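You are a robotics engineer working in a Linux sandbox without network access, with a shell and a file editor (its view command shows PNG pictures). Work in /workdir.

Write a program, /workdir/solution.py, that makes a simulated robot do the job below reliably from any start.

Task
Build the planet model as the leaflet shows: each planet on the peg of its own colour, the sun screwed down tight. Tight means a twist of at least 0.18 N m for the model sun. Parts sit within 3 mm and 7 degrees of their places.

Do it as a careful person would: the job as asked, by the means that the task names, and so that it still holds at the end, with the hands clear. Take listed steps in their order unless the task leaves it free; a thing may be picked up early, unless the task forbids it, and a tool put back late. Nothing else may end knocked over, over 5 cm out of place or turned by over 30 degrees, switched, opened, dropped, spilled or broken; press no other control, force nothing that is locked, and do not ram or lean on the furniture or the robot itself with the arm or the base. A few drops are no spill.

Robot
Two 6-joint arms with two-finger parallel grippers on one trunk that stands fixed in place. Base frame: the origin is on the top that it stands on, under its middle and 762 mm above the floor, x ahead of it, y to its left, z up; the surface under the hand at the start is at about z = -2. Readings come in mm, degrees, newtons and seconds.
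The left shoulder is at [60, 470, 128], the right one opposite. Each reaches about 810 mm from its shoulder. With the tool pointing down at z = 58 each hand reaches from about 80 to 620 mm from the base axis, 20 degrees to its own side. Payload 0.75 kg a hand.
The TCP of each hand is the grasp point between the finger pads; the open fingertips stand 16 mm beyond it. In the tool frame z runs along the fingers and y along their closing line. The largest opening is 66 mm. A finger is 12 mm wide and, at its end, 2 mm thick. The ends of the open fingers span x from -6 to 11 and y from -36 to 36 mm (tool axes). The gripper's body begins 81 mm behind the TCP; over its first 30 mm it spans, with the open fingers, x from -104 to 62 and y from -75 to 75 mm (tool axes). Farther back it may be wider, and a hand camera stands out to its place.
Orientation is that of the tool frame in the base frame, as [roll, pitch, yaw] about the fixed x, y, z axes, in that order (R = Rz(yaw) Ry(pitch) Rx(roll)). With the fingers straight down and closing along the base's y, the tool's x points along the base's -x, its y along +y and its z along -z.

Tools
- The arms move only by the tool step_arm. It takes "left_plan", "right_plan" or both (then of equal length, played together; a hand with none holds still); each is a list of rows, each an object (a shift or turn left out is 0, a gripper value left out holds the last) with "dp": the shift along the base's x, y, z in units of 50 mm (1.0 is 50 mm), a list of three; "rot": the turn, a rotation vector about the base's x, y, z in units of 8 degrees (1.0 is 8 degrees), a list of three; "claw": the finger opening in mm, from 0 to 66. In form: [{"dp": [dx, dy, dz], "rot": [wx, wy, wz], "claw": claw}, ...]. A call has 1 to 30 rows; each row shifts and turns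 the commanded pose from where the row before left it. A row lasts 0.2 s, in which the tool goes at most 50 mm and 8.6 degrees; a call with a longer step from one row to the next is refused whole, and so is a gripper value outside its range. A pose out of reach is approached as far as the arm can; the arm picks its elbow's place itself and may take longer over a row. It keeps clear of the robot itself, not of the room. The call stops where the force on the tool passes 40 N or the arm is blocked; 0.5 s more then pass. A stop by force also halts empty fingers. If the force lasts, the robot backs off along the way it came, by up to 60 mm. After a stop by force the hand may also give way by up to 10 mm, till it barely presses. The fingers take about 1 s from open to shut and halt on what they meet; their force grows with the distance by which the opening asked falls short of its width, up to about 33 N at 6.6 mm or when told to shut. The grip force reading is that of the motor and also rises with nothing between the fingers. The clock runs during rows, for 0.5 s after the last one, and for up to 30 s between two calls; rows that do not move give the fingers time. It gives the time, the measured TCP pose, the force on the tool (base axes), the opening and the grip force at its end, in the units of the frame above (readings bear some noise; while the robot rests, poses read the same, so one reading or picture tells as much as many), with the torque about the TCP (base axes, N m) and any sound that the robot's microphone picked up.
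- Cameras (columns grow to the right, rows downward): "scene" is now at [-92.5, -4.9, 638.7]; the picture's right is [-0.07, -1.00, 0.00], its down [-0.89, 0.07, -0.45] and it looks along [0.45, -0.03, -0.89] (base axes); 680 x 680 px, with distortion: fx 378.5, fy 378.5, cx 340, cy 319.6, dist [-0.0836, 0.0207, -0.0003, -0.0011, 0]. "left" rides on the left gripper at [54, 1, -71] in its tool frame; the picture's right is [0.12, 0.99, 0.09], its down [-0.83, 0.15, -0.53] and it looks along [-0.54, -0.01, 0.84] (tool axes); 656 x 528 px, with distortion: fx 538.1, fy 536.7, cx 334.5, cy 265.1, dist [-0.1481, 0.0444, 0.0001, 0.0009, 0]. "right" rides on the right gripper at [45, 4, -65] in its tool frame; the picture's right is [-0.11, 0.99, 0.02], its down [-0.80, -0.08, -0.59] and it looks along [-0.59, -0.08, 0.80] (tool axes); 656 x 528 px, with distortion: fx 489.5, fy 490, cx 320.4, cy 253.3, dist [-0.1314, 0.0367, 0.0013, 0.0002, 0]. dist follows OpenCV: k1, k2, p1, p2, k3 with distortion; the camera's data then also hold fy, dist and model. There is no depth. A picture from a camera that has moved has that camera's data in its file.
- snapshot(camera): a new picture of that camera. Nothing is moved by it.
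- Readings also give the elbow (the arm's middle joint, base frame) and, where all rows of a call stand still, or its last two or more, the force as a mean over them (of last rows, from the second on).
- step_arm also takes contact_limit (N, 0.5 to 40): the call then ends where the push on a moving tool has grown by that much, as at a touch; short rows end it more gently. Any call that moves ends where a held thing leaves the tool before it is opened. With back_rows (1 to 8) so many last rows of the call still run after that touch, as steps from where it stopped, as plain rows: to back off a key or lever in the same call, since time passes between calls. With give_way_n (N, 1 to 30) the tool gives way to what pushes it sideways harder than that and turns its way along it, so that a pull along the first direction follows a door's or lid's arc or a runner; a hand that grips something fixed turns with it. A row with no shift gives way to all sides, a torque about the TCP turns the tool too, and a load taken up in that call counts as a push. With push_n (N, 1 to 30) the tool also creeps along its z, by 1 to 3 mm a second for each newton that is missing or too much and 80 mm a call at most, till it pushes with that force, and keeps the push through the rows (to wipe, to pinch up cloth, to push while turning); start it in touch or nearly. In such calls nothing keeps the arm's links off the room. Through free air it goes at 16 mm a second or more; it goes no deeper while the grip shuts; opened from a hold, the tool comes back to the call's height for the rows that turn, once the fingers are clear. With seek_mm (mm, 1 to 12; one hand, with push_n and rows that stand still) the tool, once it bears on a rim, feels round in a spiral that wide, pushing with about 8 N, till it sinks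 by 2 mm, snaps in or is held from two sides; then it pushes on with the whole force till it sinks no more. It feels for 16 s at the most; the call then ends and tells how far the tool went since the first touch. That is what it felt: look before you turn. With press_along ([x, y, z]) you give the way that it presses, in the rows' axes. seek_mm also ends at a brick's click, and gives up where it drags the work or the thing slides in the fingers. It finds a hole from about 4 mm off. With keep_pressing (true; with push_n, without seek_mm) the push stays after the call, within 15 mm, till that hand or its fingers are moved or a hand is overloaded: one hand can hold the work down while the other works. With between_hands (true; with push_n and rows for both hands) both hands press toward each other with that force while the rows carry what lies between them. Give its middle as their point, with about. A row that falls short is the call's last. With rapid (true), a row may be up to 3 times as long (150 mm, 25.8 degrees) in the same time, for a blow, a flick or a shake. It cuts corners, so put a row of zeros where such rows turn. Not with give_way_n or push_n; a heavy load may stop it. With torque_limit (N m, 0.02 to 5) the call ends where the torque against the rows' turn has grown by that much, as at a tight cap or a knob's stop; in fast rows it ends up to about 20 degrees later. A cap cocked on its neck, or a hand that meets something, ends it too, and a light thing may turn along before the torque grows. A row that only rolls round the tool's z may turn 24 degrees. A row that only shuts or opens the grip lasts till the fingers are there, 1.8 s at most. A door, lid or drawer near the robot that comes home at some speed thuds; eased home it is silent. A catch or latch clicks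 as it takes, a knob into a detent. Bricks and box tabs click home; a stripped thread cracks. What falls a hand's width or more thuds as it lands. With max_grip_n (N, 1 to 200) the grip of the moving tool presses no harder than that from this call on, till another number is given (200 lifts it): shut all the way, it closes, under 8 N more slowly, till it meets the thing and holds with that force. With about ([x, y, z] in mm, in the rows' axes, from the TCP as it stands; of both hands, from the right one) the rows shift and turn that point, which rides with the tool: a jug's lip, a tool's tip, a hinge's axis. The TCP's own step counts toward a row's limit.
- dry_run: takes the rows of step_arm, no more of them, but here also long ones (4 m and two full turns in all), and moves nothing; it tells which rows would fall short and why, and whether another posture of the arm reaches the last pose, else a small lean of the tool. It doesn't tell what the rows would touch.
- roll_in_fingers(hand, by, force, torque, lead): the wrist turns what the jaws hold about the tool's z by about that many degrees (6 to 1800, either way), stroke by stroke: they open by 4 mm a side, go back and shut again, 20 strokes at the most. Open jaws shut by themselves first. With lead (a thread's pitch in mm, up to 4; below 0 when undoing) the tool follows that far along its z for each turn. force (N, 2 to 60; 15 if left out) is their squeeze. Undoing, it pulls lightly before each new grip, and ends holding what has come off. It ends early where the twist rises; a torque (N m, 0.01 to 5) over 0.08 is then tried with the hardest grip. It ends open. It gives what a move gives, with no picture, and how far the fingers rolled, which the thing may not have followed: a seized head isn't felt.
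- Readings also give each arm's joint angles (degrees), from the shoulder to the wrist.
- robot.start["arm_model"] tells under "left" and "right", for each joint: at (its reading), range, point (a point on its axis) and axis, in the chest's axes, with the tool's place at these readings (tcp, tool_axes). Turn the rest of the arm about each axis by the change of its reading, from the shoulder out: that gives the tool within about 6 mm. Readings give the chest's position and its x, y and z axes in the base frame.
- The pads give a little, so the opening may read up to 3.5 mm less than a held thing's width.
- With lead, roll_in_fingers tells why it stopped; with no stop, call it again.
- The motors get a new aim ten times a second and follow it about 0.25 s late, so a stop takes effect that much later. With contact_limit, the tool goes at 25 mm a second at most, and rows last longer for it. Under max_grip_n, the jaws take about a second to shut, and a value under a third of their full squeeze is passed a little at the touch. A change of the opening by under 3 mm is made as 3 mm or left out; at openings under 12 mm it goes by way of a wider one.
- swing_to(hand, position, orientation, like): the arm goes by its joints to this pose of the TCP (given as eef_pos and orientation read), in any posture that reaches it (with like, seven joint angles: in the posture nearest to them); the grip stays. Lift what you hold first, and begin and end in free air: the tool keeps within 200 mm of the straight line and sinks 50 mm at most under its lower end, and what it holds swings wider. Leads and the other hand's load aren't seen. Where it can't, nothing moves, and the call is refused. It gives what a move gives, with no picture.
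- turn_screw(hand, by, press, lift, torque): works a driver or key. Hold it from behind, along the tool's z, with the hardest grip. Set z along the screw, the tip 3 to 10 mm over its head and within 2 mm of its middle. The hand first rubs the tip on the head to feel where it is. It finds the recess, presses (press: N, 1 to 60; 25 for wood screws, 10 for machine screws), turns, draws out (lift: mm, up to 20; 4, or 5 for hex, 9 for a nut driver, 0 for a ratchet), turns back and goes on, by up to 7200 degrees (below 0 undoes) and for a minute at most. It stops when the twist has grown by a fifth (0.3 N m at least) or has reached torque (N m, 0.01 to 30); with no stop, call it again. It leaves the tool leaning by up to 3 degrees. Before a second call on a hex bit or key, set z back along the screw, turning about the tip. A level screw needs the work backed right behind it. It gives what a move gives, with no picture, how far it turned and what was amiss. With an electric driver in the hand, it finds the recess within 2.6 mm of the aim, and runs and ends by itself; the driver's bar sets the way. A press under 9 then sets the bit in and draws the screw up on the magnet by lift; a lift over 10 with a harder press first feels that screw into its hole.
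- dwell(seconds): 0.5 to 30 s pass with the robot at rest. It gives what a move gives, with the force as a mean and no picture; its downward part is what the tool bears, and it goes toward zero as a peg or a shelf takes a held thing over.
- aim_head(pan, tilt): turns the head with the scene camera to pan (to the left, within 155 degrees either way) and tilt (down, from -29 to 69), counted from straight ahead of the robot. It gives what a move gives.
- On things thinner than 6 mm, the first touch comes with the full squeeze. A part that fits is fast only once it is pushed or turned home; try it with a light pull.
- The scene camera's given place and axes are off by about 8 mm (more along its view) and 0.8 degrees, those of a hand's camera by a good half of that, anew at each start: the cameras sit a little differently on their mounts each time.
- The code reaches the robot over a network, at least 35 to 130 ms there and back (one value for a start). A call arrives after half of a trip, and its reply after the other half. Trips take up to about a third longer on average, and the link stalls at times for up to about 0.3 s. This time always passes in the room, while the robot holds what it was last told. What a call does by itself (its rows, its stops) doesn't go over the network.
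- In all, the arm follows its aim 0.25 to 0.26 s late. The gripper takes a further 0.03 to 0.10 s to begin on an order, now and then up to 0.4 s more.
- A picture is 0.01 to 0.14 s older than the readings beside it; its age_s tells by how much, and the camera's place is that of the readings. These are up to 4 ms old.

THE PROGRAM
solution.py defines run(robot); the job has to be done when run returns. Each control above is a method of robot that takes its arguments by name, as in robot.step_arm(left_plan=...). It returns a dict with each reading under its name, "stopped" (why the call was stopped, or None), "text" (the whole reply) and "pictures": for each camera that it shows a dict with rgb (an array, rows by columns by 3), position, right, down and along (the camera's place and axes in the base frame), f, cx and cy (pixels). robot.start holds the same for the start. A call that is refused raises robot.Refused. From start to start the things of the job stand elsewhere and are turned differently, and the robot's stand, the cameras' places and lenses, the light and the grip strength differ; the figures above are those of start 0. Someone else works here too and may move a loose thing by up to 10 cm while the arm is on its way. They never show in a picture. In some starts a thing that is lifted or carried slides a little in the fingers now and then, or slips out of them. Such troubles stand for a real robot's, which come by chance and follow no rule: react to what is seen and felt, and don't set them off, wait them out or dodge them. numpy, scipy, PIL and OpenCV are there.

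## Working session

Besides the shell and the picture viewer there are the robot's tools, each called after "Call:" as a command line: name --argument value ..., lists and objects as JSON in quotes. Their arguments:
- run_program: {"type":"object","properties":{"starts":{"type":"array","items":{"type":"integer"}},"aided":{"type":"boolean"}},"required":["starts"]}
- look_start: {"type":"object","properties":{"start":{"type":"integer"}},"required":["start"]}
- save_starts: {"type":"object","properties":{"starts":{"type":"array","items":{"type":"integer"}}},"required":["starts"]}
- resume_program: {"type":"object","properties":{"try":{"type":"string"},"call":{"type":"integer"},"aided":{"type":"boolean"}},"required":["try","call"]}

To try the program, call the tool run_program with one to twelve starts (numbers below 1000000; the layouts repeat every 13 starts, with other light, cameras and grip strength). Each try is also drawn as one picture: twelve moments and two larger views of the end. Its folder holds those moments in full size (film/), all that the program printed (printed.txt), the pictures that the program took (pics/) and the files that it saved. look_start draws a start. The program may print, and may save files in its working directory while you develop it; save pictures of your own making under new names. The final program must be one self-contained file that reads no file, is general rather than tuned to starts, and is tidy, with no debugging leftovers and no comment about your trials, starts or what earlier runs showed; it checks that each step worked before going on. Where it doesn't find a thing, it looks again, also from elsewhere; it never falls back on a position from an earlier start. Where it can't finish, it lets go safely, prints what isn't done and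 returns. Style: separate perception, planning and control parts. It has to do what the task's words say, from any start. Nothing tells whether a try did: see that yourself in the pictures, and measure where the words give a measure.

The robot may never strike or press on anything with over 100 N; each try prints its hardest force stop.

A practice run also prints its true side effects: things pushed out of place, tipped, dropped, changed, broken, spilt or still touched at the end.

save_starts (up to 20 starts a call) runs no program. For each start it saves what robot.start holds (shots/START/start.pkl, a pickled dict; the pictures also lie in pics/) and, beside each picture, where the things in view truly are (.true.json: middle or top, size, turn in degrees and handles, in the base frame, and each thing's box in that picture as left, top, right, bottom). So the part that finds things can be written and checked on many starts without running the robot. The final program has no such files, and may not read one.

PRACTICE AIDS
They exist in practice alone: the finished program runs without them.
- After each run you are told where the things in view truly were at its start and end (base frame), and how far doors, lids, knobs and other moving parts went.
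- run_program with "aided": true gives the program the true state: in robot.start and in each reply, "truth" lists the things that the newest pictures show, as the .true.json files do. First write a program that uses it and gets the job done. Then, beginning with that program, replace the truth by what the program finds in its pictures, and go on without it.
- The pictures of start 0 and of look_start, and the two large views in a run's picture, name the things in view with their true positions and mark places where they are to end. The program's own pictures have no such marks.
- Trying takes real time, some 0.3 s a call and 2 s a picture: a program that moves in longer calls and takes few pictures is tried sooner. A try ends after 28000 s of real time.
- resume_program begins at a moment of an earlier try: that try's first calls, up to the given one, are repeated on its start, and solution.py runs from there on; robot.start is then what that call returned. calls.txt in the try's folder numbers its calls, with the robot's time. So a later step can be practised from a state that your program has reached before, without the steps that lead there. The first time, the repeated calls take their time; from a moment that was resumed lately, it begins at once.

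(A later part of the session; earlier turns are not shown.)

```bash
cd /workdir && cat dev/src/d_plan.py dev/src/e_hand.py
```

```text
# ======================================================================================
# Planning
# ======================================================================================

HAND_BODY = np.vstack([grid((34, 66, 4), (-18, 18, 4), (-81, -54, 3)),
                       grid((-30, 40, 5), (-75, 75, 11), (-105, -81, 2)),
                       grid((-104, -30, 6), (-30, 30, 5), (-105, -81, 2)),
                       grid((-35, 35, 3), (-35, 35, 3), (-230, -130, 4))])
TRUNK = [Drum(0, 45, 0, 700), Drum(0, 62, 0, 20)]
MODEL_YAW = np.radians(-135)        # turned so, the model lets the left hand hold each arm square to its hub


def keep_outs(hand, bench):
    """The trunk, the shoulder of the hand's arm and the space behind the trays."""
    shoulder = placed([Drum(0, 62, 0, 200), Drum(0, 100, 0, 70)], pose(hand.chain.shoulder * [1, 1, 0]))
    return TRUNK + shoulder + [tray.backdrop for tray in bench.trays.values()]


def finger_points(opening):
    """Points on the fingers, in the tool's axes."""
    mix = np.vstack([np.eye(4), [.5, 0, .5, 0], [0, .5, 0, .5], [.5, .5, 0, 0]])
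    depths = FINGER_TIP - 88 * np.linspace(0, 1, 14) ** 1.4
    return np.vstack([mix @ finger_section(z, side, opening) for z in depths for side in (-1, 1)])


def opening_for(part):
    return min(part.width + 16, 66)


def awkwardness(hand, tool, openings, rise, solids, bench):
    """How unfit a tool pose is for work between two openings: infinite where the hand can't be there and above."""
    body = carry(tool, HAND_BODY)
    q = hand.calibration.readings_for(tool, 4) if body[:, 2].min() > bench.table else None
    if q is None or not hand.reaches(raised(tool, rise), 4):
        return np.inf
    points = np.vstack([body] + [carry(tool, finger_points(opening)) for opening in np.linspace(*openings, 3)])
    points = np.vstack([points, points + 15 * UP])
    gaps = np.array([body[:, 2].min() - bench.table - 5] + [solid.distance(points).min() for solid in solids])
    stretch = np.linalg.norm(tool[:3, 3] + rise * UP - tool[:3, 2] * Chain.HAND - hand.chain.shoulder)
    tray = bench.trays[hand.side]
    beyond_tray = body[:, 0].max() - tray.place[0, 3] - tray.width / 2 - 10
    excess = [*(7 - gaps) / 2, (2.5 - gaps.min()) / 0.7, (stretch - 555) / 20, (stretch - 586) / 4, beyond_tray / 25,
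              (q[2] - 2.6) / 0.08, abs(q[3]) / 0.9, (0.6 - q[4]) / 0.2, abs(q[5]) / 2.5, (abs(q[5]) - 2.75) / 0.08]
    repeats = sum(np.linalg.norm(twist_between(tool, other) / np.repeat([30, 0.4], 3)) < 1 for other in bench.mishaps)
    return np.sum(np.maximum(excess, 0) ** 2) + 3 * repeats


def blindness(hand, part, held):
    """A penalty for a way of holding a globe that keeps the hand's camera from seeing its foot and the peg below."""
    rim = part.shape[1].radius * round_about(48)
    points = carry(held, np.c_[rim.real, rim.imag, np.full(48, -part.foot)])
    camera, solids = hand.camera(), placed(part.shape, held)
    hidden = hidden_by(solids[::2], camera.eye, points, 1.0) | hidden_by(solids[1:2], camera.eye, points, -0.1)
    framed = camera.frames(camera.project(points), 10)
    useless = framed.mean() < 0.3 or held[0, 2] > 0.1 or abs(held[1, 2]) > 0.3
    return 25 * max(0.3 - np.mean(framed & ~hidden), 0) + 40 * useless


def globe_grips(part, at):
    """Tool poses that take a globe by its ball, each after its penalty."""
    tilt = np.radians(tilt_of(at))
    lying = tilt > 0.4
    room = max(part.width / 2, part.foot * np.cos(tilt) + part.shape[1].radius * np.sin(tilt)) - 1.2
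    first = np.degrees(np.arctan2(at[1, 2], at[0, 2])) if lying else 0
    pitches = (-44, -38, -30, -20, 0, 20, 38) if lying else (6, 12, 17, 22, 28, 35, 44)
    depths = {room: 0, 5: 5} if lying else {6: 4, 9: 2, part.foot - 9.5: 0}
    for heading, pitch in itertools.product(first + np.arange(0, 360, 15), pitches):
        rot, penalty = tool_rot(heading, pitch), (pitch / (40 if lying else 25)) ** 2
        tool = pose(at[:3, 3] - rot @ [4.5, 0, 3.0], rot)
        below = at[2, 3] - carry(tool, finger_section(FINGER_TIP, 1, 0))[:, 2].min()
        back = (UP - rot[:, 2]) / (1 - rot[2, 2])
        askew = abs(rot[:, 1] @ at[:3, 2])
        if askew < 0.6:
            for depth, more in depths.items():
                yield penalty + 40 * askew ** 2 + more, shifted(tool, back * max(below - depth, 0))


def flat_grips(part, at, table):
    """Tool poses that take an arm by its hub, the base by its post or the ring by its rim, each after its penalty."""
    pitches = {0: 0, 10: 0.2, 20: 0.8, 30: 2, 40: 5, -12: 1, -22: 2.5}
    for heading, pitch in itertools.product(range(0, 360, 15 if part.kind == 'ring' else 90), pitches):
        over_bar = part.kind == 'arm' and bool(part.hub_turn or heading % 180)
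        tip = 6.8 if over_bar else {'arm': 2.5, 'base': 36.0, 'ring': -0.5 if at[2, 3] > table + 9 else 1.2}[part.kind]
        rot = tool_rot(heading + np.degrees(part.hub_turn), pitch)
        lean = np.sin(np.radians(pitch))
        yield (pitches[pitch] + 2 * over_bar,
               at @ pose((tip + 5 * abs(lean)) * UP - rot @ [3.5 + 3 * lean, 0, FINGER_TIP], rot))


def bar_grips(part, at):
    """Tool poses that take an overturned arm by its bar, about square to its faces, each after its penalty."""
    floor = carry(at, part.surface)[:, 2].min()
    tips = np.vstack([finger_section(FINGER_TIP, side, opening_for(part)) for side in (-1, 1)])
    far, short = (boss.centre[0] for boss in part.shape[4::2])
    spots = [np.array([x, 0, part.shape[1].place[2, 3]]) for x in (-28, 28, 52) if short + 19 < x < far - 19]
    for spot, face, askew in itertools.product(spots, range(0, 360, 90), range(-14, 15, 7)):
        for heading, pitch in itertools.product((0, 180), (-12, 0, 15, 30)):
            rot = rot_x(np.radians(face + askew)) @ tool_rot(heading, pitch)
            tool = at @ pose(spot - rot @ [3.5, 0, FINGER_TIP - 3.5], rot)
            scrape = max(floor + 1 - carry(tool, tips)[:, 2].min(), 0)
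            if tool[2, 2] < -0.55:
                yield (askew / 8) ** 2 + (pitch / 20) ** 2 + (spot[0] / 40) ** 2 + scrape ** 2, tool


def grips_for(part, at, table):
    if part.kind == 'bar':
        return bar_grips(part, at)
    return globe_grips(part, at) if part.kind == 'globe' else flat_grips(part, at, table)


@dataclass
class Goal:
    pose: np.ndarray
    final: bool             # the part's seat, as against a resting place on the way to it
    penalty: float = 0.0


@dataclass
class Transfer:
    cost: float
    hand: object = None
    grip: np.ndarray = None         # the tool's pose when it takes the part
    release: np.ndarray = None      # and when it sets it down
    goal: Goal = None


def resting_places(hand, part, bench):
    """Goals on the free table beside the trunk, where a part can be set upright or laid in a handier way.

    An arm that is set down less than 60 degrees out of level tips onto its underside.
    """
    spots = grid((95, 55, 3), (200, 260, 3), (bench.table, bench.table, 1)) * [1, np.sign(hand.chain.shoulder[1]), 1]
    spot = max(spots, key=lambda spot: min(gap_to(bench.solids(part.name), spot[None]), 65))
    goals = [Goal(pose(spot + part.foot * UP), False, 14.0)]
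    if part.kind == 'globe':
        goals += [Goal(pose(spot + part.width / 2 * UP, part.lying(azimuth)), False, 28.0) for azimuth in (-0.4, 0.4)]
    if part.kind == 'bar':
        for (roll, penalty), side in itertools.product({43: 15, 50: 16, 57: 20, 90: 32, 140: 32}.items(), (-1, 1)):
            rot = rot_x(np.radians(side * roll))
            goals.append(Goal(pose(spot - np.min(part.surface @ rot[2]) * UP, rot), False, penalty))
    return goals


def release_for(hand, part, held, goal, bench):
    """The least awkward tool pose that sets a part, held so, down at a goal; it is given after its cost."""
    solids = near(bench.solids(part.name) + keep_outs(hand, bench), goal.pose)
    spins = np.angle(round_about(24)) if part.kind in ('globe', 'ring') or not goal.final else [0]

    def cost(tool):
        cramped = 0 if goal.final else max(12 - gap_to(solids, carry(tool @ held, part.surface)), 0)
        return awkwardness(hand, tool, (part.width, part.width + 8), part.travel + 14, solids, bench) + cramped ** 2

    tool = min((goal.pose @ pose(rot=rot_z(spin)) @ inverse(held) for spin in spins), key=cost)
    blind = blindness(hand, part, held) if part.kind == 'globe' and goal.final else 0
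    return cost(tool) + goal.penalty + blind, tool


def near(solids, place):
    """Those of the solids that a hand at work at this place might touch."""
    return [solid for solid in solids if solid.distance(place[None, :3, 3] + 60 * UP)[0] < 230]


def plan_transfer(hand, part, goals, bench):
    """The least awkward way for a hand to take a part to one of the goals."""
    at = bench.pose_of(part.name)
    solids = near(bench.solids(part.name) + keep_outs(hand, bench), at)
    grips = [(penalty + awkwardness(hand, tool, (part.width, opening_for(part)), 40, solids, bench), tool)
             for penalty, tool in grips_for(part, at, bench.table)]
    best, releases = Transfer(np.inf), {}
    for (cost, grip), goal in itertools.product(sorted(grips, key=lambda grip: grip[0]), goals):
        if cost + goal.penalty >= best.cost:
            continue
        held = inverse(grip) @ at
        if part.kind in ('globe', 'ring'):
            held = held @ pose(rot=rot_z(np.arctan2(-held[1, 0], held[1, 1])))
        key = (id(goal), *np.round(held[:3, :3], 2).ravel(), *np.round(held[:3, 3]))
        if key not in releases:
            releases[key] = release_for(hand, part, held, goal, bench)
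        more, release = releases[key]
        if np.isfinite(more):
            more += 0.3 * abs(hand.joints_for(grip)[5] - hand.joints_for(release)[5])
        if cost + more < best.cost:
            best = Transfer(cost + more, hand, grip, release, goal)
    return best


def vantage(hand, release, bench):
    """A pose near that of release from which the camera sees the seat and much of the model past the held part."""
    part, camera = hand.part, hand.camera(hand.opening)
    model, seat = bench.shape_of(['base', *bench.mounted]), bench.seat_of(part)
    tip = carry(seat, (part.travel - part.foot - 8) * UP)
    load = placed(part.shape, hand.held)
    local = np.vstack([HAND_BODY, finger_points(hand.opening), carry(hand.held, part.surface)])
    back = unit(release[:3, 0] * [1, 1, 0])

    def merit(offset):
        tool = shifted(release, offset @ [back, np.cross(UP, back), UP] + part.travel * UP)
        if not hand.reaches(tool, 4):
            return -np.inf
        points = carry(tool, visible_outline(camera, model, inverse(tool), load)[0])
        close = np.sum(np.linalg.norm(points - tip, axis=1) < 22)
        cramped = max(10 - gap_to(model + keep_outs(hand, bench), carry(tool, local)), 0)
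        return min(close / 15, 5) + min(len(points) / 80, 5) - np.linalg.norm(offset) / 25 - cramped

    best = max(grid((-15, 45, 5), (-28, 28, 3), (14, 38, 2)), key=merit)
    return shifted(release, best @ [back, np.cross(UP, back), UP] + part.travel * UP)


def building_site(hands, bench):
    """A pose for the base that both hands reach well and where neither it nor its lowest arm meets a tray."""
    base, arm = bench.kit.parts['base'], bench.kit.parts[LEAFLET_ORDER[0]]
    points = np.vstack([base.surface, carry(arm.seat, arm.surface)])
    solids = bench.solids('base')

    def cost(T):
        far = max(np.linalg.norm((T[:3, 3] - hand.chain.shoulder)[:2]) for hand in hands)
        excess = [(far - 490) / 30, (230 - np.linalg.norm(T[:2, 3])) / 15, (17 - gap_to(solids, carry(T, points))) / 3]
        return np.sum(np.maximum(excess, 0) ** 2)

    sites = grid((170, 280, 23), (-140, 40, 37), (bench.table, bench.table, 1))
    return min((pose(site, rot_z(MODEL_YAW)) for site in sites), key=cost)


def stand_off(hand, tool, height, bench):
    """A free pose above and behind the given one, from which the camera still looks at the same spot."""
    if height > 60:
        pitch = np.arctan2(-tool[2, 0], -tool[2, 2])
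        upright = tool @ pose(rot=rot_y(max(pitch - np.radians(15), 0)))
        tool = upright if hand.reaches(upright) else tool
    back = tool[:3, :3] @ (hand.calibration.mount[:3, 3] - [4, 0, 14])
    aside = unit(back * [1, 1, 0]) * min(np.linalg.norm(back[:2]) / max(back[2], 1), 1.0)
    poses = [shifted(tool, height * share * (UP + slant * aside)) for share in (1, 0.7, 0.4) for slant in (1, 0.5, 0)]
    solids = keep_outs(hand, bench) + near(bench.solids(), tool)
    local = np.vstack([HAND_BODY, finger_points(hand.opening)])
    reachable = [T for T in poses if hand.reaches(T)] or [raised(tool, 0.4 * height)]
    return max(reachable, key=lambda T: min(gap_to(solids, carry(T, local)), 5))


def aimed_at(hand, target, heading, pitch, roll, distance, bench):
    """A reachable pose from which the camera sees the target, or None; heading counts from the arm's direction."""
    away = target - hand.chain.shoulder
    mount = hand.calibration.mount
    for k in range(16):
        rot = tool_rot(np.degrees(np.arctan2(away[1], away[0])) + heading * max(1 - k / 14, 0), pitch + 3 * k, roll)
        tool = pose(target - rot @ (mount[:3, 2] * distance + mount[:3, 3]) - rot[:, 0] * [15, 15, 0], rot)
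        tool[2, 3] = max(tool[2, 3], 110)
        body = carry(tool, HAND_BODY)
        if hand.reaches(tool, 12) and gap_to(keep_outs(hand, bench), body) > 10 and body[:, 0].max() < FAR_EDGE:
            return tool
    return None


def lifted_clear(hand, q, solids, floor, margin):
    """The posture q with the shoulder turned back till hand and load are above floor and margin mm off the solids."""
    local = np.vstack([HAND_BODY, finger_points(hand.opening),
                       carry(hand.held, hand.part.surface) if hand.part else finger_points(66 - hand.opening / 2)])
    for _ in range(20):
        tool = hand.calibration.tool(q)
        points = carry(tool, local)
        lack = max(floor - points[:, 2].min(), margin - gap_to(solids, points))
        if lack <= 0:
            break
        q = q - np.eye(6)[1] * (lack + 4) / np.linalg.norm((tool[:3, 3] - hand.chain.shoulder)[:2])
    return q


def pushed_clear(hand, q, bench):
    """The posture q with the hand pushed ahead of the trunk, or back from behind a tray, as far as is needed."""
    for solids, push in ((TRUNK, 4.0), ([tray.backdrop for tray in bench.trays.values()], -4.0)):
        for _ in range(40):
            tool = hand.calibration.tool(q)
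            if gap_to(solids, carry(tool, HAND_BODY)) > 3:
                break
            q = q + np.r_[np.linalg.solve(hand.chain.jacobian(q, tool[:3, 3])[:3, :3], [push, 0, 0]), 0, 0, 0]
    return q


def retreat(hand, bench):
    """A free and reachable pose well above the hand's present one, or None."""
    tool = hand.calibration.tool(pushed_clear(hand, hand.q, bench))
    rises = np.linspace(max(bench.table + 180 - tool[2, 3], 0), 0, 5, endpoint=False)
    return next((raised(tool, rise) for rise in rises if hand.reaches(raised(tool, rise))), None)


def route(hand, goal, bench):
    """Joint readings along a way to the posture goal that rises, swings evenly over all that is known and sinks."""
    knots = np.linspace(hand.q, goal, 15)
    solids = bench.solids()
    floor = bench.table + (40 if hand.part else 90)
    for _ in range(2):
        knots = np.array([pushed_clear(hand, q, bench) for q in knots])
        lifts = np.array([q[1] - lifted_clear(hand, q, solids, floor, 18)[1] for q in knots])
        knots[:, 1] -= np.maximum.reduce([lifts, np.r_[lifts[1:], 0], np.r_[0, lifts[:-1]]])
    knots = np.vstack([hand.q, knots, goal])
    twists = np.array([twist_between(*pair) for pair in itertools.pairwise(map(hand.chain.forward, knots))])
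    rows = np.maximum(np.linalg.norm(twists[:, :3] * [1, 1, 1.4], axis=1) / 34,
                      np.linalg.norm(twists[:, 3:], axis=1) / 0.125)
    way = np.r_[0, np.cumsum(rows + 1e-6)]
    speeds = np.r_[0.4, np.ones(int(way[-1])), 0.6, 0.25]
    stops = np.cumsum(speeds) / speeds.sum() * way[-1]
    return list(np.array([np.interp(stops, way, joint) for joint in knots.T]).T)


class Aim:
    """A belief of how far a peg lies from where it is seen; each miss makes the places round it less likely."""

    PLACES = grid((-3, 3, 25), (-3, 3, 25), (0, 0, 1))

    def __init__(self):
        self.belief = (1 + np.sum(self.PLACES ** 2, axis=1) / 2.5) ** -3

    def _nearness(self, place, reach):
        return np.exp(-np.sum((self.PLACES - place)[:, :2] ** 2, axis=1) / reach ** 2)

    def missed(self, place):
        self.belief *= 1 - 0.85 * self._nearness(place, 0.75)

    def best(self):
        return max(self.PLACES, key=lambda place: self.belief @ self._nearness(place, 0.9))


# ======================================================================================
# Control
# ======================================================================================

class Trouble(Exception):
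    """A step did not work out."""


class Hand:
    """One arm with its gripper and camera. Poses given to it and by it are true ones, as far as calibrated.

    A joint moves only once its motor's aim leads it by more than its friction allows. The hand keeps track of
    the aim and adds the needed lead to each move.
    """

    FRICTION = np.radians([0.155, 0.28, 0.43, 0.14, 0.19, 0.12])
    FRICTION_PER_LOAD = np.radians([0, 0.074, 0, 0, 0, 0])
    DROOP_PER_LOAD = np.radians([0, 0.15, 0.12, 0, 0, 0])
    SCATTER = np.radians(0.12) * np.vstack([np.random.default_rng(0).normal(size=(24, 6)) * side for side in (-1, 1)])

    def __init__(self, robot, side):
        self.robot, self.side = robot, side
        self.chain = Chain(robot.start['arm_model'][side], robot.start['chest position'])
        self.part = self.held = None        # what the hand holds, and its pose in the tool
        self._read(robot.start)
        self.aim = self.q
        self.pressing = 0.0                 # how far below the tool its command lies while something bears it
        self.picture = robot.start['pictures'].get(side) or robot.snapshot(camera=side)['pictures'][side]
        self.calibration = Calibration(self.chain, inverse(self.chain.forward(self.q)) @ stated_pose(self.picture))

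    def _read(self, reply):
        stated = pose(reply[self.side + '_eef_pos'],
                      Rotation.from_euler('xyz', reply[self.side + '_orientation'], degrees=True).as_matrix())
        q = np.radians(np.delete(reply[self.side + '_joint angles'], 2))
        noise = np.r_[0.1, 0.1, 0.1, np.radians([0.05, 0.05, 0.05])]
        rates = np.vstack([self.chain.jacobian(q, stated[:3, 3]) / noise[:, None], np.eye(6) / np.radians(0.04)])
        miss = np.r_[twist_between(self.chain.forward(q), stated) / noise, np.zeros(6)]
        self.q = q + np.linalg.lstsq(rates, miss, rcond=None)[0]
        self.opening = reply[self.side + '_gripper_width']
        self.lift = reply.get(self.side + '_mean force', reply[self.side + '_force'])[2]
        self.twist = -stated[:3, 2] @ reply[self.side + '_ft_torque']

    @property
    def tool(self):
        return self.calibration.tool(self.q)

    @property
    def load(self):
        """The solids of what the hand holds."""
        return placed(self.part.shape, self.tool @ self.held) if self.part else []

    @property
    def mouth(self):
        """Where the hole in the underside of the held part is, in the tool's axes."""
        return carry(self.held, -self.part.foot * UP)

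    def camera(self, opening=None):
        """The hand's camera in the tool's axes, with the fingers in its picture if their opening is given."""
        return Camera(self.picture, self.calibration.mount, None if opening is None else pose(), opening)

    def look(self):
        picture = self.robot.snapshot(camera=self.side)['pictures'][self.side]
        return View(picture, self.calibration.camera(self.q), self.tool, self.opening)

    def reaches(self, tool, spare=3.0):
        return self.calibration.readings_for(tool, spare) is not None

    def joints_for(self, tool):
        q = self.calibration.readings_for(tool, 1.5)
        if q is None:
            raise Trouble(f'the {self.side} hand cannot reach {np.round(tool[:3, 3])}')
        return q

    def _friction(self, q):
        return self.FRICTION + self.FRICTION_PER_LOAD * np.abs(self.chain.gravity(q))

    def _droop(self, q):
        return self.DROOP_PER_LOAD * self.chain.gravity(q)

    def _step(self, rows, expected_stop=None, **options):
        """Plays rows and says whether all were played; any stop but the expected kind is trouble."""
        for first in range(0, len(rows), 30):
            try:
                reply = self.robot.step_arm(**{self.side + '_plan': rows[first:first + 30]}, **options)
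            except self.robot.Refused as refusal:
                raise Trouble(f'a move of the {self.side} hand was refused: {refusal}') from None
            self._read(reply)
            if reply['stopped']:
                self.aim = self.q + self._droop(self.q)
                if expected_stop and expected_stop in reply['stopped']:
                    return False
                raise Trouble(reply['stopped'])
        return True

    def follow(self, path, claw=None, free=True):
        """Runs through a list of joint readings, one row each; free says that nothing will hold the tool back."""
        aims, anchor, expected, way = [self.aim], self.q, self.q, np.zeros(6)
        for q in path:
            moving = np.abs(q - anchor) > np.radians(0.08)
            way = np.where(moving, np.sign(q - anchor), way)
            anchor = np.where(moving, q, anchor)
            friction = self._friction(q)
            aims.append(q + way * friction)
            expected = np.clip(expected, aims[-1] - friction, aims[-1] + friction)
        rows = []
        for a, b in itertools.pairwise(self.chain.forward(q - self._droop(q)) for q in aims):
            twist = twist_between(a, b) / np.repeat([50.0, np.radians(8)], 3)
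            count = int(max(np.linalg.norm(twist[:3]), np.linalg.norm(twist[3:]))) + 1
            rows += [{'dp': list(twist[:3] / count), 'rot': list(twist[3:] / count)} for _ in range(count)]
        if claw is not None:
            rows[0]['claw'] = float(claw)
        self.pressing = 0.0
        self._step(rows + [{}])
        surprise = (self.q - expected) * free
        self.aim = aims[-1] + surprise - 0.5 * np.clip(surprise, -0.007, 0.007)
        if np.abs(surprise).max() > np.radians(4):
            self.aim = self.q + self._droop(self.q)
            raise Trouble(f'the {self.side} hand fell short of its goal')

    def slide(self, *goals, step=15.0, free=True):
        """Goes straight to one pose after the other, by step mm or a third as many degrees a row."""
        path = []
        for start, goal in itertools.pairwise([self.tool, *goals]):
            twist = twist_between(start, goal)
            count = int(max(np.linalg.norm(twist[:3]), 3 * np.degrees(np.linalg.norm(twist[3:]))) / step) + 1
            path += [self.joints_for(nudged(start, twist * k / count)) for k in range(1, count + 1)]
        self.follow(path, free=free)

    def nudge(self, *shifts, point=(0, 0, 0)):
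        """Shifts a point that rides with the tool by rows that do not turn, which is the arm's finest move.

        The rows are chosen to miss least on average, which leaves joints at rest that need not move.
        """
        q, friction, stated = self.q, self._friction(self.q), self.chain.forward(self.q)
        per_mm = np.linalg.inv(self.chain.jacobian(q, stated[:3, 3]))[:, :3]
        rates = self.chain.jacobian(q, carry(stated, point))[:3]

        def outcome(aim):
            return (0.98 * (np.clip(q, aim - friction, aim + friction) - q) + 0.02 * (aim - self.aim)) @ rates.T

        def misses(order):
            miss = outcome(aim + per_mm @ order + self.SCATTER) - wanted
            return np.r_[miss[:, :2].ravel() / len(miss) ** 0.5, 0.6 * miss[:, 2].mean(), 0.03 * (order - shift)]

        rows, aim, wanted = [], self.aim, outcome(self.aim)
        for shift in shifts:
            wanted = wanted + shift
            start = min(shift + grid(*[(-4, 4, 5)] * 3), key=lambda order: np.sum(misses(order) ** 2))
            order = least_squares(misses, start).x
            aim = aim + per_mm @ order
            count = int(np.linalg.norm(order) / 4) + 1
            rows += [{'dp': list(order / 50 / count)}] * count
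        self._step(rows + [{}] * 3)
        lag = (rates @ (self.q - q) - outcome(aim))[2]
        self.aim, self.pressing = aim, lag if lag + self.lift / 2 > 2.5 else 0.0
        if not self.pressing:
            moved = np.abs(self.q - q) > np.radians(0.1)
            ahead = np.where(moved & (len(shifts) == 1), np.sign(self.q - q), np.clip((aim - self.q) / friction, -1, 1))
            self.aim = self.q + ahead * friction

    def bring(self, point, target):
        """Nudges a point that rides with the tool to a target and gives how far it is then off to the side."""
        self.nudge(target - carry(self.tool, point), point=point)
        dbg('   bring', target - carry(self.tool, point))
        if self.lift > 8:
            raise Trouble(f'the {self.side} hand has met something')
        return np.linalg.norm((target - carry(self.tool, point))[:2])

    def lower(self, way, point=(0, 0, 0)):
        """Goes down till something bears the tool, which is expected after way mm; False if nothing does."""
        floor = self.tool[2, 3] - way
        for _ in range(20):
            self.nudge(-np.clip(self.tool[2, 3] - self.pressing - floor + 2, 2, 6) * UP, point=point)
            dbg('   lower', round(self.tool[2, 3] - floor, 1), 'press', round(self.pressing, 1), self.lift)
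            if self.pressing + self.lift / 2 > 5:
                return True
            if self.tool[2, 3] < floor - 3.5:
                break
        return False

    @property
    def roll_angle(self):
        """The last joint's angle in degrees, counted the way that a screw is tightened."""
        return np.degrees(self.chain.sense * self.q[5])

    def roll(self, degrees, step=22.0, **options):
        """Turns the last joint, step degrees a row; False if a limit on the torque ended that."""
        count = int(abs(degrees) / step) + 1
        axis = self.chain.forward(self.aim - self._droop(self.aim))[:3, 2]
        self.aim = self.aim + np.eye(6)[5] * self.chain.sense * np.radians(degrees)
        return self._step([{'rot': list(axis * degrees / count / 8)}] * count + [{}], 'torque', **options)

    def set_fingers(self, opening):
        self._step([{'claw': float(np.clip(opening, 0, 66))}, {}, {}])
        if opening:
            self.aim = np.clip(self.aim, self.q - self._friction(self.q), self.q + self._friction(self.q))
```

```bash
cd /workdir && cat dev/src/c_wfind.py dev/src/c_xbench.py
```

```text
# ---- Finding things whose place is not known -----------------------------------------

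FAR_EDGE = 480.0            # beyond this x the bench is taken up by other people's things


def likeness(tint, name):
    """How like a thing's colour the tints are, from 0 to 1. Glare and shade change a tint's strength."""
    own = np.array(TINTS[name])
    nearest = np.clip(tint @ own / (own @ own), 0.65, 1.4)[..., None] * own
    return np.exp(-(np.linalg.norm(tint - nearest, axis=-1) / (0.1 + 0.25 * np.linalg.norm(own))) ** 2)


def tint_at(view, points):
    pixels = view.project(points)
    pixels = pixels[view.shows(pixels)]
    return np.median(view.sample(view.tint, pixels[None])[0], axis=0) if len(pixels) else np.full(2, 9.0)


def round_about(count):
    return np.exp(2j * np.pi * np.arange(count) / count)


def rectangle(width, length):
    """Points on a rectangle and their normals, as complex numbers."""
    run = np.linspace(-0.45, 0.45, int(min(length, 60)))
    points = np.r_[width / 2 + 1j * length * run, width * run + 0.5j * length]
    normals = np.repeat([1, 1j], len(run))
    return np.r_[points, -points], np.r_[normals, -normals]


def stencil_mean(image, offsets, weights=1.0):
    """For each pixel, the weighted mean of an image at the given offsets (column + 1j * row) from it."""
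    half = int(np.abs(offsets).max()) + 1
    kernel = np.zeros((2 * half + 1, 2 * half + 1), np.float32)
    np.add.at(kernel, tuple(np.round([offsets.imag, offsets.real]).astype(int) + half), weights / len(offsets))
    return cv2.filter2D(np.float32(image), -1, kernel, borderType=cv2.BORDER_CONSTANT)


def outline_scores(edges, offsets, normals):
    """For each pixel, how well an outline round it lies on edges, up to 1."""
    return sum(stencil_mean(edges[..., k], offsets, doubled(normals)[:, k]) for k in (0, 1))


def peaks(scores, count, least):
    """The row and column of the highest local maxima."""
    rows, columns = np.nonzero((scores >= cv2.dilate(scores, np.ones((9, 9)))) & (scores > least))
    order = np.argsort(-scores[rows, columns])[:count]
    return list(zip(rows[order], columns[order]))


class Plane:
    """A square patch of a level plane onto which pictures are laid: x runs along its rows, y down its columns."""

    def __init__(self, centre, half, step):
        x, y = np.meshgrid(*[np.arange(-half, half + step, step)] * 2)
        self.points = np.dstack([x, y, 0 * x]) + centre
        self.step = step

    def lay(self, view, image):
        """A view's image on the plane, and where the view shows the plane."""
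        pixels = view.project(self.points.reshape(-1, 3))
        size = self.points.shape[:2]
        return view.sample(image, pixels.reshape(*size, 2)), view.shows(pixels).reshape(size)

    def colour_map(self, views, name):
        laid = [self.lay(view, view.tint) for view in views]
        return sum(likeness(tint, name) * seen for tint, seen in laid) / np.maximum(sum(seen for _, seen in laid), 1)


def spot_base(view, table):
    """The rough position of the bare base, a blue disc in front of the robot, or None."""
    plane = Plane([240, -40, table + 14], 330, 3)
    blue = plane.colour_map([view], 'base')
    inside = np.outer([30, 45, 58, 66], round_about(40)).ravel()
    scores = stencil_mean(blue, inside / plane.step) - 2 * stencil_mean(blue, 86 * round_about(60) / plane.step)
    return next((plane.points[peak] - 14 * UP for peak in peaks(scores * (plane.points[..., 0] < 480), 1, 0.3)), None)


def spot_rim(view, base, former):
    """The former pose of the base, shifted to where the view shows a circle as wide as its rim, or None."""
    rim = base.shape[0]
    plane = Plane(former[:3, 3] + 2 * rim.half * UP, 230, 1.2)
    features, seen = plane.lay(view, view.features)
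    normals = round_about(180)
    scores = outline_scores(edge_field(features) * seen[..., None], rim.radius / plane.step * normals, normals)
    scores *= stencil_mean(plane.colour_map([view], 'base'), 0.85 * rim.radius / plane.step * normals) > 0.08
    return next((pose(plane.points[peak] - 2 * rim.half * UP, former[:3, :3]) for peak in peaks(scores, 1, 0.15)), None)


def spot_tray(views, guess, reach, turn, growth):
    """The tray whose lilac rim the views show, or None; it is within so many mm, degrees and mm of the guess."""
    plane = Plane(guess.place[:3, 3] + (Tray.HEIGHT - 2) * UP, reach + 190, 2)
    lilac = plane.colour_map(views, 'tray')
    ridges = cv2.GaussianBlur(lilac, (0, 0), 1.5) - cv2.GaussianBlur(lilac, (0, 0), 6)
    near = np.linalg.norm((plane.points - guess.place[:3, 3])[..., :2], axis=2) <= reach
    best, found = 0.04, None
    for degrees, more in grid((-turn, turn, max(turn + 1, 9)), (-growth, growth, growth // 3 * 2 + 1)):
        tray = Tray(pose(rot=rot_z(yaw_of(guess.place) + np.radians(degrees))), guess.length + more, guess.room)
        rim = rectangle(tray.width, tray.length)[0] * np.exp(1j * yaw_of(tray.place))
        scores = stencil_mean(ridges, rim / plane.step) * near
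        for peak in peaks(scores, 1, best):
            tray.place[:3, 3] = *plane.points[peak][:2], guess.place[2, 3]
            best, found = scores[peak], tray
    return found


def plane_in(view, height, step):
    """A level plane that fills the view."""
    return Plane(view.on_plane(view.matrix[:2, 2], height)[0], 240, step)


def end_colours(part):
    """The colours of an arm's long and short end."""
    return ['land' if planet == 'earth' else planet for planet in ARMS[part.name][:2]]


def stripes_of(view, part, table):
    """Level poses along the likeliest stripes that have an arm's colour and end in those of its planets."""
    plane = plane_in(view, table + 13, 2)
    colour, *ends = (plane.colour_map([view], name) for name in (part.name, *end_colours(part)))
    ridges = cv2.GaussianBlur(colour ** 2, (0, 0), 1) - cv2.GaussianBlur(colour ** 2, (0, 0), 7)
    far, short = (cv2.dilate(cv2.blur(end, (4, 4)), np.ones((7, 7))) + 0.15 for end in ends)

    def score(turn):
        end = np.array([turn * part.shape[1].half[0] / plane.step])
        beyond = np.maximum(*(stencil_mean(ridges, side * (end + 14 * turn / plane.step)) for side in (-1, 1)))
        stripe = stencil_mean(ridges, np.linspace(-0.9, 0.9, 54) * end) - np.maximum(beyond, 0) / 2
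        return stripe * stencil_mean(far, end) * stencil_mean(short, -end) * (plane.points[..., 0] < FAR_EDGE)

    turns = round_about(120)
    scores = np.array([score(turn) for turn in turns])
    return [pose(plane.points[row, column], rot_z(np.angle(turns[scores[:, row, column].argmax()])))
            for row, column in peaks(scores.max(axis=0), 3, 0.02)]


def fit_arm(view, part, T, others):
    """Fits an arm whose bar lies about on the right line of the picture; its distance and slope are searched."""
    sight, still = unit(T[:3, 3] - view.eye), np.zeros(3)
    across = unit(np.cross(sight, T[:3, 0]))
    onto_line = grid((-5, 5, 13), (-0.06, 0.06, 13)) @ [np.r_[across, still], np.r_[still, sight]]
    along_line = (grid((-12, 12, 19), (-42, 14, 9), (-0.44, 0.44, 11))
                  @ [np.r_[T[:3, 0], still], np.r_[sight, still], np.r_[still, across]])
    for twists in (onto_line, along_line, onto_line / 2):
        T = best_twist(view, part.shape, T, twists, others)
    T = fit_shape(view, part.shape, T, trust(8, 6), others, 9.0).pose
    return fit_shape(view, part.shape, T, trust(8, 6), others)


def colours_agree(view, part, T):
    """Whether an arm looks as its pose says: the colours of bar and ends, pegs on top and a plain underside."""
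    facing = unit(carry(inverse(T), view.eye))[2]
    disc = np.outer([0.75, 0.55, 0.35, 0.15], round_about(16)).ravel()
    tints, contrasts = [], []
    for boss in part.shape[4::2]:
        face = np.c_[disc.real, disc.imag, 0 * disc.real] * boss.radius + np.clip(2 * facing, -1, 1) * boss.half * UP
        points = carry(T, boss.centre + face)
        tints.append(tint_at(view, points[:16]))
        contrasts.append(np.linalg.norm(view.sample(view.features, view.project(points[16:])[None])[0].std(axis=0)))
    right_way_round = np.subtract(*tints) @ np.subtract(*map(TINTS.get, end_colours(part))) > 0
    right_way_up = abs(facing) < 0.5 or (np.mean(contrasts) > 5) == (facing > 0)
    bar = tint_at(view, carry(T @ part.shape[1].place, np.outer(np.linspace(-0.8, 0.8, 30), part.shape[1].half)))
    return (right_way_round and right_way_up and likeness(bar, part.name) > 0.35
            and min(map(likeness, tints, end_colours(part))) > 0.15)


def spot_arms(view, parts, table, others):
    """The fits of those of the orbit arms that the view shows whole, on whichever side they lie."""
    found = {}
    for part in parts:
        best = 0.5
        for roll, yaw, stripe in itertools.product(np.angle(round_about(8)), (0, np.pi), stripes_of(view, part, table)):
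            start = stripe @ pose(rot=rot_z(yaw) @ rot_x(roll)) @ inverse(part.shape[1].place)
            fit = fit_arm(view, part, start, others)
            sunk = carry(fit.pose, part.surface)[:, 2].min() < table - 12
            if fit.holds(best, 150) and not sunk and colours_agree(view, part, fit.pose):
                found[part.name], best = fit, fit.support
                if best > 0.62 and tilt_of(fit.pose) < 10:
                    break
    return found


def spot_ring(view, parts, table, others):
    """The fit of the ring if the view shows it."""
    part, = parts
    plane = plane_in(view, table + 15, 0.8)
    features, seen = plane.lay(view, view.features)
    edges = edge_field(features) * seen[..., None]
    normals = round_about(90)
    scores = np.minimum(*(outline_scores(edges, solid.radius / plane.step * normals, normals) for solid in part.shape))
    fits = [fit_shape(view, part.shape, pose(plane.points[peak] - 6 * UP), trust(10, 5), others)
            for peak in peaks(scores, 4, 0.12)]
    band = 0.4 * part.width * round_about(24)
    fits = [fit for fit in fits if fit.holds(0.65, 110) and abs(fit.pose[2, 3] - table - 15) < 25
            and likeness(tint_at(view, carry(fit.pose, np.c_[band.real, band.imag, np.full(24, 6)])), 'ring') > 0.2]
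    return {part.name: max(fits, key=lambda fit: fit.support)} if fits else {}


def ball_tint(view, centre, radius):
    disc = np.outer([0.3, 0.55, 0.7, 0.82], round_about(12)).ravel() * radius
    return tint_at(view, centre + np.c_[disc.real, disc.imag] @ view.camera[:3, :2].T)


def round_things(view):
    """The outermost circles in the view, each as the fit of a ball with a radius of 10 mm."""
    normals, edges = round_about(120), view.edges * view.free[..., None]
    circles = []
    for radius in 11 * 1.05 ** np.arange(40):
        scores = outline_scores(edges, radius * normals, normals)
        circles += [(scores[peak], radius, np.array(peak[::-1], float)) for peak in peaks(scores, 12, 0.28)]
    fits, taken = [], []
    for _, radius, pixel in sorted(circles, key=lambda circle: -circle[0] * circle[1] ** 0.7):
        if any(np.linalg.norm(pixel - other) < max(radius, size) for other, size in taken):
            continue
        rays = view.rays([pixel, pixel + [radius, 0], pixel - [radius, 0]])
        centre = view.eye + rays[0] * 20 / np.linalg.norm(rays[1] - rays[2])
        fit = fit_shape(view, [Ball(10)], pose(centre), trust(20, 1), first_reach=2.5)
        if fit.holds(0.45, 55):
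            fits.append(fit)
            taken.append((pixel, radius))
    return fits


def spot_balls(view, parts, table, others):
    """The rough fits of those balls of sun and planets that the view shows. They are told by size and colour."""
    known = [solid for solid in others if 5 < getattr(solid.solid, 'radius', 0) < 30]
    options = []
    for index, fit in enumerate(round_things(view)):
        sight = fit.pose[:3, 3] - view.eye
        if hidden_by(known, view.eye, view.eye + 900 * unit([sight]), 0.0).any():
            continue
        tint = ball_tint(view, fit.pose[:3, 3], 10)
        for part in parts:
            heights = view.eye[2] + sight[2] / 10 * np.array([part.width / 2, part.shape[0].radius])
            standing = table + Tray.FLOOR + part.foot
            seen = np.clip(standing, *np.sort(heights))
            height = np.clip(seen, table + part.shape[0].radius, standing + 5)
            merit = fit.support * likeness(tint, part.name) * np.exp(-((seen - height) / 22) ** 2)
            height = np.average([height, standing], weights=[1, ((view.eye[2] - table) / 180) ** 4])
            centre = view.eye + sight * (height - view.eye[2]) / sight[2]
            options.append((merit, index, part.name, Fit(pose(centre), merit, fit.count)))
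    found, best, used = {}, {}, set()
    for merit, index, name, fit in sorted(options, key=lambda option: -option[0]):
        if merit > max(0.22, 0.6 * best.setdefault(index, merit)) and index not in used and name not in found:
            used.add(index)
            found[name] = fit
    return found


SPOTTERS = {'arm': spot_arms, 'ring': spot_ring, 'globe': spot_balls}


def lie_of(part, sightings, others):
    """The fit of a globe that may stand or lie, from views paired with its ball's rough centre in each."""
    rays = [unit(centre - view.eye) for view, centre in sightings]
    weights = [np.eye(3) - 0.97 * np.outer(ray, ray) for ray in rays]
    middle = np.linalg.solve(sum(weights), sum(w @ centre for w, (_, centre) in zip(weights, sightings)))
    turns = [np.eye(3)] + [part.lying(azimuth) @ rot_y(-further) for azimuth in np.angle(round_about(24))
                           for further in np.radians([0, 25, 50])]

    def fits(turn):
        return [fit_shape(view, part.shape, pose(view.eye + ray * (ray @ (middle - view.eye)), turn),
                          trust(3, 6 if turn[2, 2] < 1 else 2), others, 7.0) for ray, (view, _) in zip(rays, sightings)]

    return max(max(map(fits, turns), key=lambda group: sum(map(Fit.merit, group))), key=Fit.merit)


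# ---- Keeping track of things whose place is known ------------------------------------

class Bench:
    """What is known of where things are."""

    def __init__(self):
        self.kit = Kit(0.97)
        self.table = 0.0
        self.base = None
        self.trays = {}
        self.loose = {}         # the poses of the parts that lie about
        self.mounted = {}       # the poses of the mounted parts on their carriers
        self.mishaps = []       # tool poses in which the present step has gone wrong

    def pose_of(self, name):
        if name in self.mounted:
            return self.pose_of(self.kit.parts[name].carrier) @ self.mounted[name]
        return self.base if name == 'base' else self.loose[name]

    def seat_of(self, part):
        return self.pose_of(part.carrier) @ part.seat

    def shape_of(self, names, frame=np.eye(4)):
        """The named parts as one shape in the given frame."""
        return [solid for name in names
                for solid in placed(self.kit.parts[name].shape, inverse(frame) @ self.pose_of(name))]

    def solids(self, but=None):
        """The trays and all parts but one."""
        walls = [wall for tray in self.trays.values() for wall in tray.walls]
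        names = () if self.base is None else ('base', *self.mounted, *self.loose)
        return walls + self.shape_of(name for name in names if name != but)

    def off_seat(self, part):
        """A loose part's pose against its seat."""
        return inverse(self.seat_of(part)) @ self.loose[part.name]

    def is_on_seat(self, part):
        """Whether a loose part is as far down on its seat as it goes without screwing."""
        if part.name not in self.loose:
            return False
        off = self.off_seat(part)
        return np.linalg.norm(off[:2, 3]) < 3 + part.thread and off[2, 3] < 2.4 + part.thread and tilt_of(off) < 6

    def book(self, part):
        """Takes a loose part as mounted from now on."""
        self.mounted[part.name] = part.seat @ pose(rot=rot_z(yaw_of(self.off_seat(part))))
        del self.loose[part.name]
        self.mishaps.clear()

    def level_base(self):
        """Drops what former views have added to the base's height and tilt."""
        self.base = levelled(raised(self.base, self.table - self.base[2, 3]))

    def _with_model_at(self, view, start, prior, covers):
        """The fit of the model about a pose of its base, with the poses of the mounted parts that go with it."""
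        trial = copy.copy(self)
        trial.base, trial.mounted = start, dict(self.mounted)
        trial._track_arms(view, covers, 1.0)
        shape = trial.shape_of(['base', *trial.mounted], start)
        fit = fit_shape(view, shape, start, prior, covers + self.shape_of(self.loose), 8.0)
        trial.base = fit.pose
        trial._track_arms(view, covers, 0.3)
        note('model', view, shape, fit, self.base)
        return fit, trial.mounted

    def _load_of(self, arm):
        """The names of an arm and of the planets on it."""
        return [arm] + [name for name in self.mounted if self.kit.parts[name].carrier == arm]

    def _track_arms(self, view, covers, doubt):
        """The arms have some play on the post."""
        for name in [name for name in ARMS if name in self.mounted]:
            part, load = self.kit.parts[name], self._load_of(name)
            shape = self.shape_of(load, self.pose_of(name))
            others = covers + self.shape_of(other for other in ['base', *self.mounted] if other not in load)
            T = best_twist(view, shape, self.seat_of(part), turns_about(UP, 10), others)
            fit = fit_shape(view, shape, T, trust(doubt, (0.3, 0.3, 3)), others)
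            if fit.holds(0.5, 50):
                self.mounted[name] = pose(part.seat[:3, 3], rot_z(yaw_of(inverse(self.base) @ fit.pose)))

    def _turned_like_arms(self, view, base, covers):
        """A pose of the base, turned so that the mounted arms lie on most edges."""
        total = np.zeros(360)
        for name in [name for name in ARMS if name in self.mounted]:
            shape, seat = self.shape_of(self._load_of(name), self.pose_of(name)), self.kit.parts[name].seat
            scores = np.concatenate([twist_scores(view, shape, base @ pose(rot=rot_z(np.radians(yaw))) @ seat,
                                                  turns_about(UP, 7, 1), covers) for yaw in range(7, 360, 15)])
            total += np.max([np.roll(scores, play) - 0.002 * play ** 2 for play in range(-6, 7)], axis=0)
        return base @ pose(rot=rot_z(np.radians(total.argmax())))

    def find_model(self, view):
        """Finds the model wherever it stands in the view."""
        self.level_base()
        start, covers = self.base, self.shape_of(self.loose)
        if self.mounted:
            base = self.kit.parts['base']
            start = spot_rim(view, base, self.base)
            if start is None:
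                return False
            start = fit_shape(view, base.shape[:2], start, trust((5, 5, 1), 0.2), covers, 8.0).pose
            start = self._turned_like_arms(view, levelled(start), covers)
        return self._settle_model(view, start, [], 6 if self.mounted else np.inf)

    def track_model(self, view, covers, reach):
        """Corrects the poses of the base and its arms; False if the model is not within reach mm of its place."""
        shape = self.shape_of(['base', *self.mounted], self.base)
        shifts = level_shifts(view, self.base, reach)
        return self._settle_model(view, best_twist(view, shape, self.base, shifts, covers + self.shape_of(self.loose)),
                                  covers, reach + 2)

    def _settle_model(self, view, start, covers, reach):
        """Fits the model about a pose, or where the base's stars put it if that is within reach mm of there."""
        stars = locate_by_stars(view, self.kit, start, (1.5, 0.005))
        if stars and stars[1] >= 6 + len(self.mounted) // 2 and np.linalg.norm((stars[0] - start)[:3, 3]) < reach:
            start, prior = stars[0], trust(0.4, (0.2, 0.2, 0.05))
        elif np.isinf(reach):
            return False
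        else:
            prior = trust((3, 3, 1.5), (0.3, 0.3, 0.2))
        fit, mounted = self._with_model_at(view, start, prior, covers)
        dbg('   model', show(fit.pose), stars and stars[1])
        found = fit.holds(0.45, 70) or fit.holds(0.38, 500)
        if found:
            self.base, self.mounted = fit.pose, mounted
        return found

    def track_seat(self, view, part, covers):
        """A part's seat, measured on its carrier if the view shows enough of that."""
        if part.carrier == 'base':
            return self.seat_of(part)
        carrier, start = self.kit.parts[part.carrier], self.pose_of(part.carrier)
        prior = trust(0.4, (0.4, 0.4, 2)) if carrier.kind == 'arm' else trust((2, 2, 0.7), 0.3)
        fit = fit_shape(view, carrier.shape, start, prior, covers + self.solids(carrier.name), 9.0)
        note('carrier', view, carrier.shape, fit, start)
        return (fit.pose if fit.holds(0.5, 35) else start) @ part.seat

    def track_loose(self, view, part, reach):
        """Corrects a loose part's pose; False if it is not within reach mm of it, or lies differently."""
        at, others = self.loose[part.name], self.solids(part.name)
        T = best_twist(view, part.shape, at, level_shifts(view, at, reach), others)
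        if part.name in ARMS:
            T = best_twist(view, part.shape, T, turns_about(UP, 4), others)
        standing = part.kind == 'globe' and tilt_of(at) < 3
        fit = fit_shape(view, part.shape, T, trust((8, 8, 5), 0.5 if standing else 2), others, 8.0)
        note('loose ' + part.name, view, part.shape, fit, at)
        if not fit.holds(0.5, 60):
            return False
        if part.kind == 'globe' and np.linalg.norm((fit.pose - at)[:3, 3]) > 4.5:
            stem = fit_shape(view, part.shape[1:2], fit.pose, trust(0.3, 1), others + placed(part.shape[::2], fit.pose))
            colour = likeness(ball_tint(view, fit.pose[:3, 3], part.shape[0].radius), part.name)
            dbg('   stem', round(stem.support, 2), stem.count, 'colour', round(colour, 2))
            if colour < 0.1 or (stem.count >= 12 and stem.support < 0.35):
                return False
        self.loose[part.name] = fit.pose
        return True

    def track_tray(self, view, side, covers, reach):
        """Corrects a tray's place by its rim near the tool; gives how well that shows, or NaN if out of sight."""
        tray = self.trays[side]
        rim = rectangle(tray.width, tray.length)[0]
        rim = carry(tray.place, np.c_[rim.real, rim.imag, np.full(len(rim), Tray.HEIGHT - 2)])
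        rim = rim[(np.linalg.norm((rim - view.tool[:3, 3])[:, :2], axis=1) < 120) & view.shows(view.project(rim))]
        rim = rim[~hidden_by(covers + self.shape_of(self.loose), view.eye, rim, 3.0)]
        if len(rim) < 10:
            return np.nan
        shifts = grid((-reach, reach, 15), (-reach, reach, 15), (0, 0, 1))
        pixels = view.project((rim + shifts[:, None]).reshape(-1, 3)).reshape(len(shifts), -1, 2)
        scores = likeness(view.sample(view.tint, pixels), 'tray').mean(axis=1) - 0.01 * np.linalg.norm(shifts, axis=1)
        dbg('   tray', len(rim), scores.max(), shifts[scores.argmax()])
        if scores.max() > 0.4:
            tray.place = shifted(tray.place, shifts[scores.argmax()])
        return scores.max()

    def fit_on_seat(self, view, part):
        """The fit of a part on its seat or anywhere on the way down to it."""
        seat, others = self.seat_of(part), self.solids(part.name)
        twists = np.outer(np.arange(0, part.travel + 3, 0.5), np.r_[UP, 0, 0, 0])
        if part.kind == 'arm':
            twists = (twists[::2, None] + turns_about(UP, 6, 1)).reshape(-1, 6)
        start = best_twist(view, part.shape, seat, twists, others)
        fit = fit_shape(view, part.shape, start, trust((0.5, 0.5, 5), 3), others, 7.0)
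        note('on seat ' + part.name, view, part.shape, fit, seat)
        return fit

    def find_on_seat(self, view, part):
        """Notes a part's pose if the view shows it on its seat or on the way down to it."""
        fit = self.fit_on_seat(view, part)
        found = fit.holds(0.5, 50) and np.linalg.norm((fit.pose - self.seat_of(part))[:2, 3]) < 3 + part.thread
        if found:
            self.loose[part.name] = fit.pose
        return found


def fit_in_fingers(view, part, held):
    """The fit of a part that is held about so in the tool; it may have slid and swung between the pads."""
    start, axes = view.tool @ held, view.tool[:3, :3]
    prior = trust((2, 1, 2), (1.5, 1, 3), axes)
    slides = grid((-8, 8, 33), (-0.6, 0.6, 3), (-6, 12, 37)) @ np.c_[axes.T, np.zeros((3, 3))]
    fits = [fit_shape(view, part.shape, start, prior, first_reach=9.0)]
    for swing in np.radians([0, -7, 7, -14, 14, -22, 22, -30, 30]):
        if any(fit.holds(0.58 if swing else 0.8) for fit in fits):
            break
        T = best_twist(view, part.shape, nudged(start, np.r_[0, 0, 0, axes[:, 1] * swing]), slides)
        fits.append(fit_shape(view, part.shape, fit_shape(view, part.shape, T, prior, first_reach=14.0).pose, prior))
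    fit = max(fits, key=lambda fit: fit.support * min(fit.count, 60))
    if part.kind == 'globe':
        askew = turns_about(np.cross(axes[:, 1], fit.pose[:3, 2]), 0 if fit.holds(0.8) else 36, 12)
        swung = [nudged(fit.pose, a + b) for a in turns_about(axes[:, 1], 24, 6) for b in askew]
        other = max((fit_shape(view, part.shape, T, prior, first_reach=7.0) for T in swung), key=Fit.merit)
        fit = other if other.merit() > fit.merit() + 8 else fit
    note('held ' + part.name, view, part.shape, fit, start, len(fits))
    return fit
```

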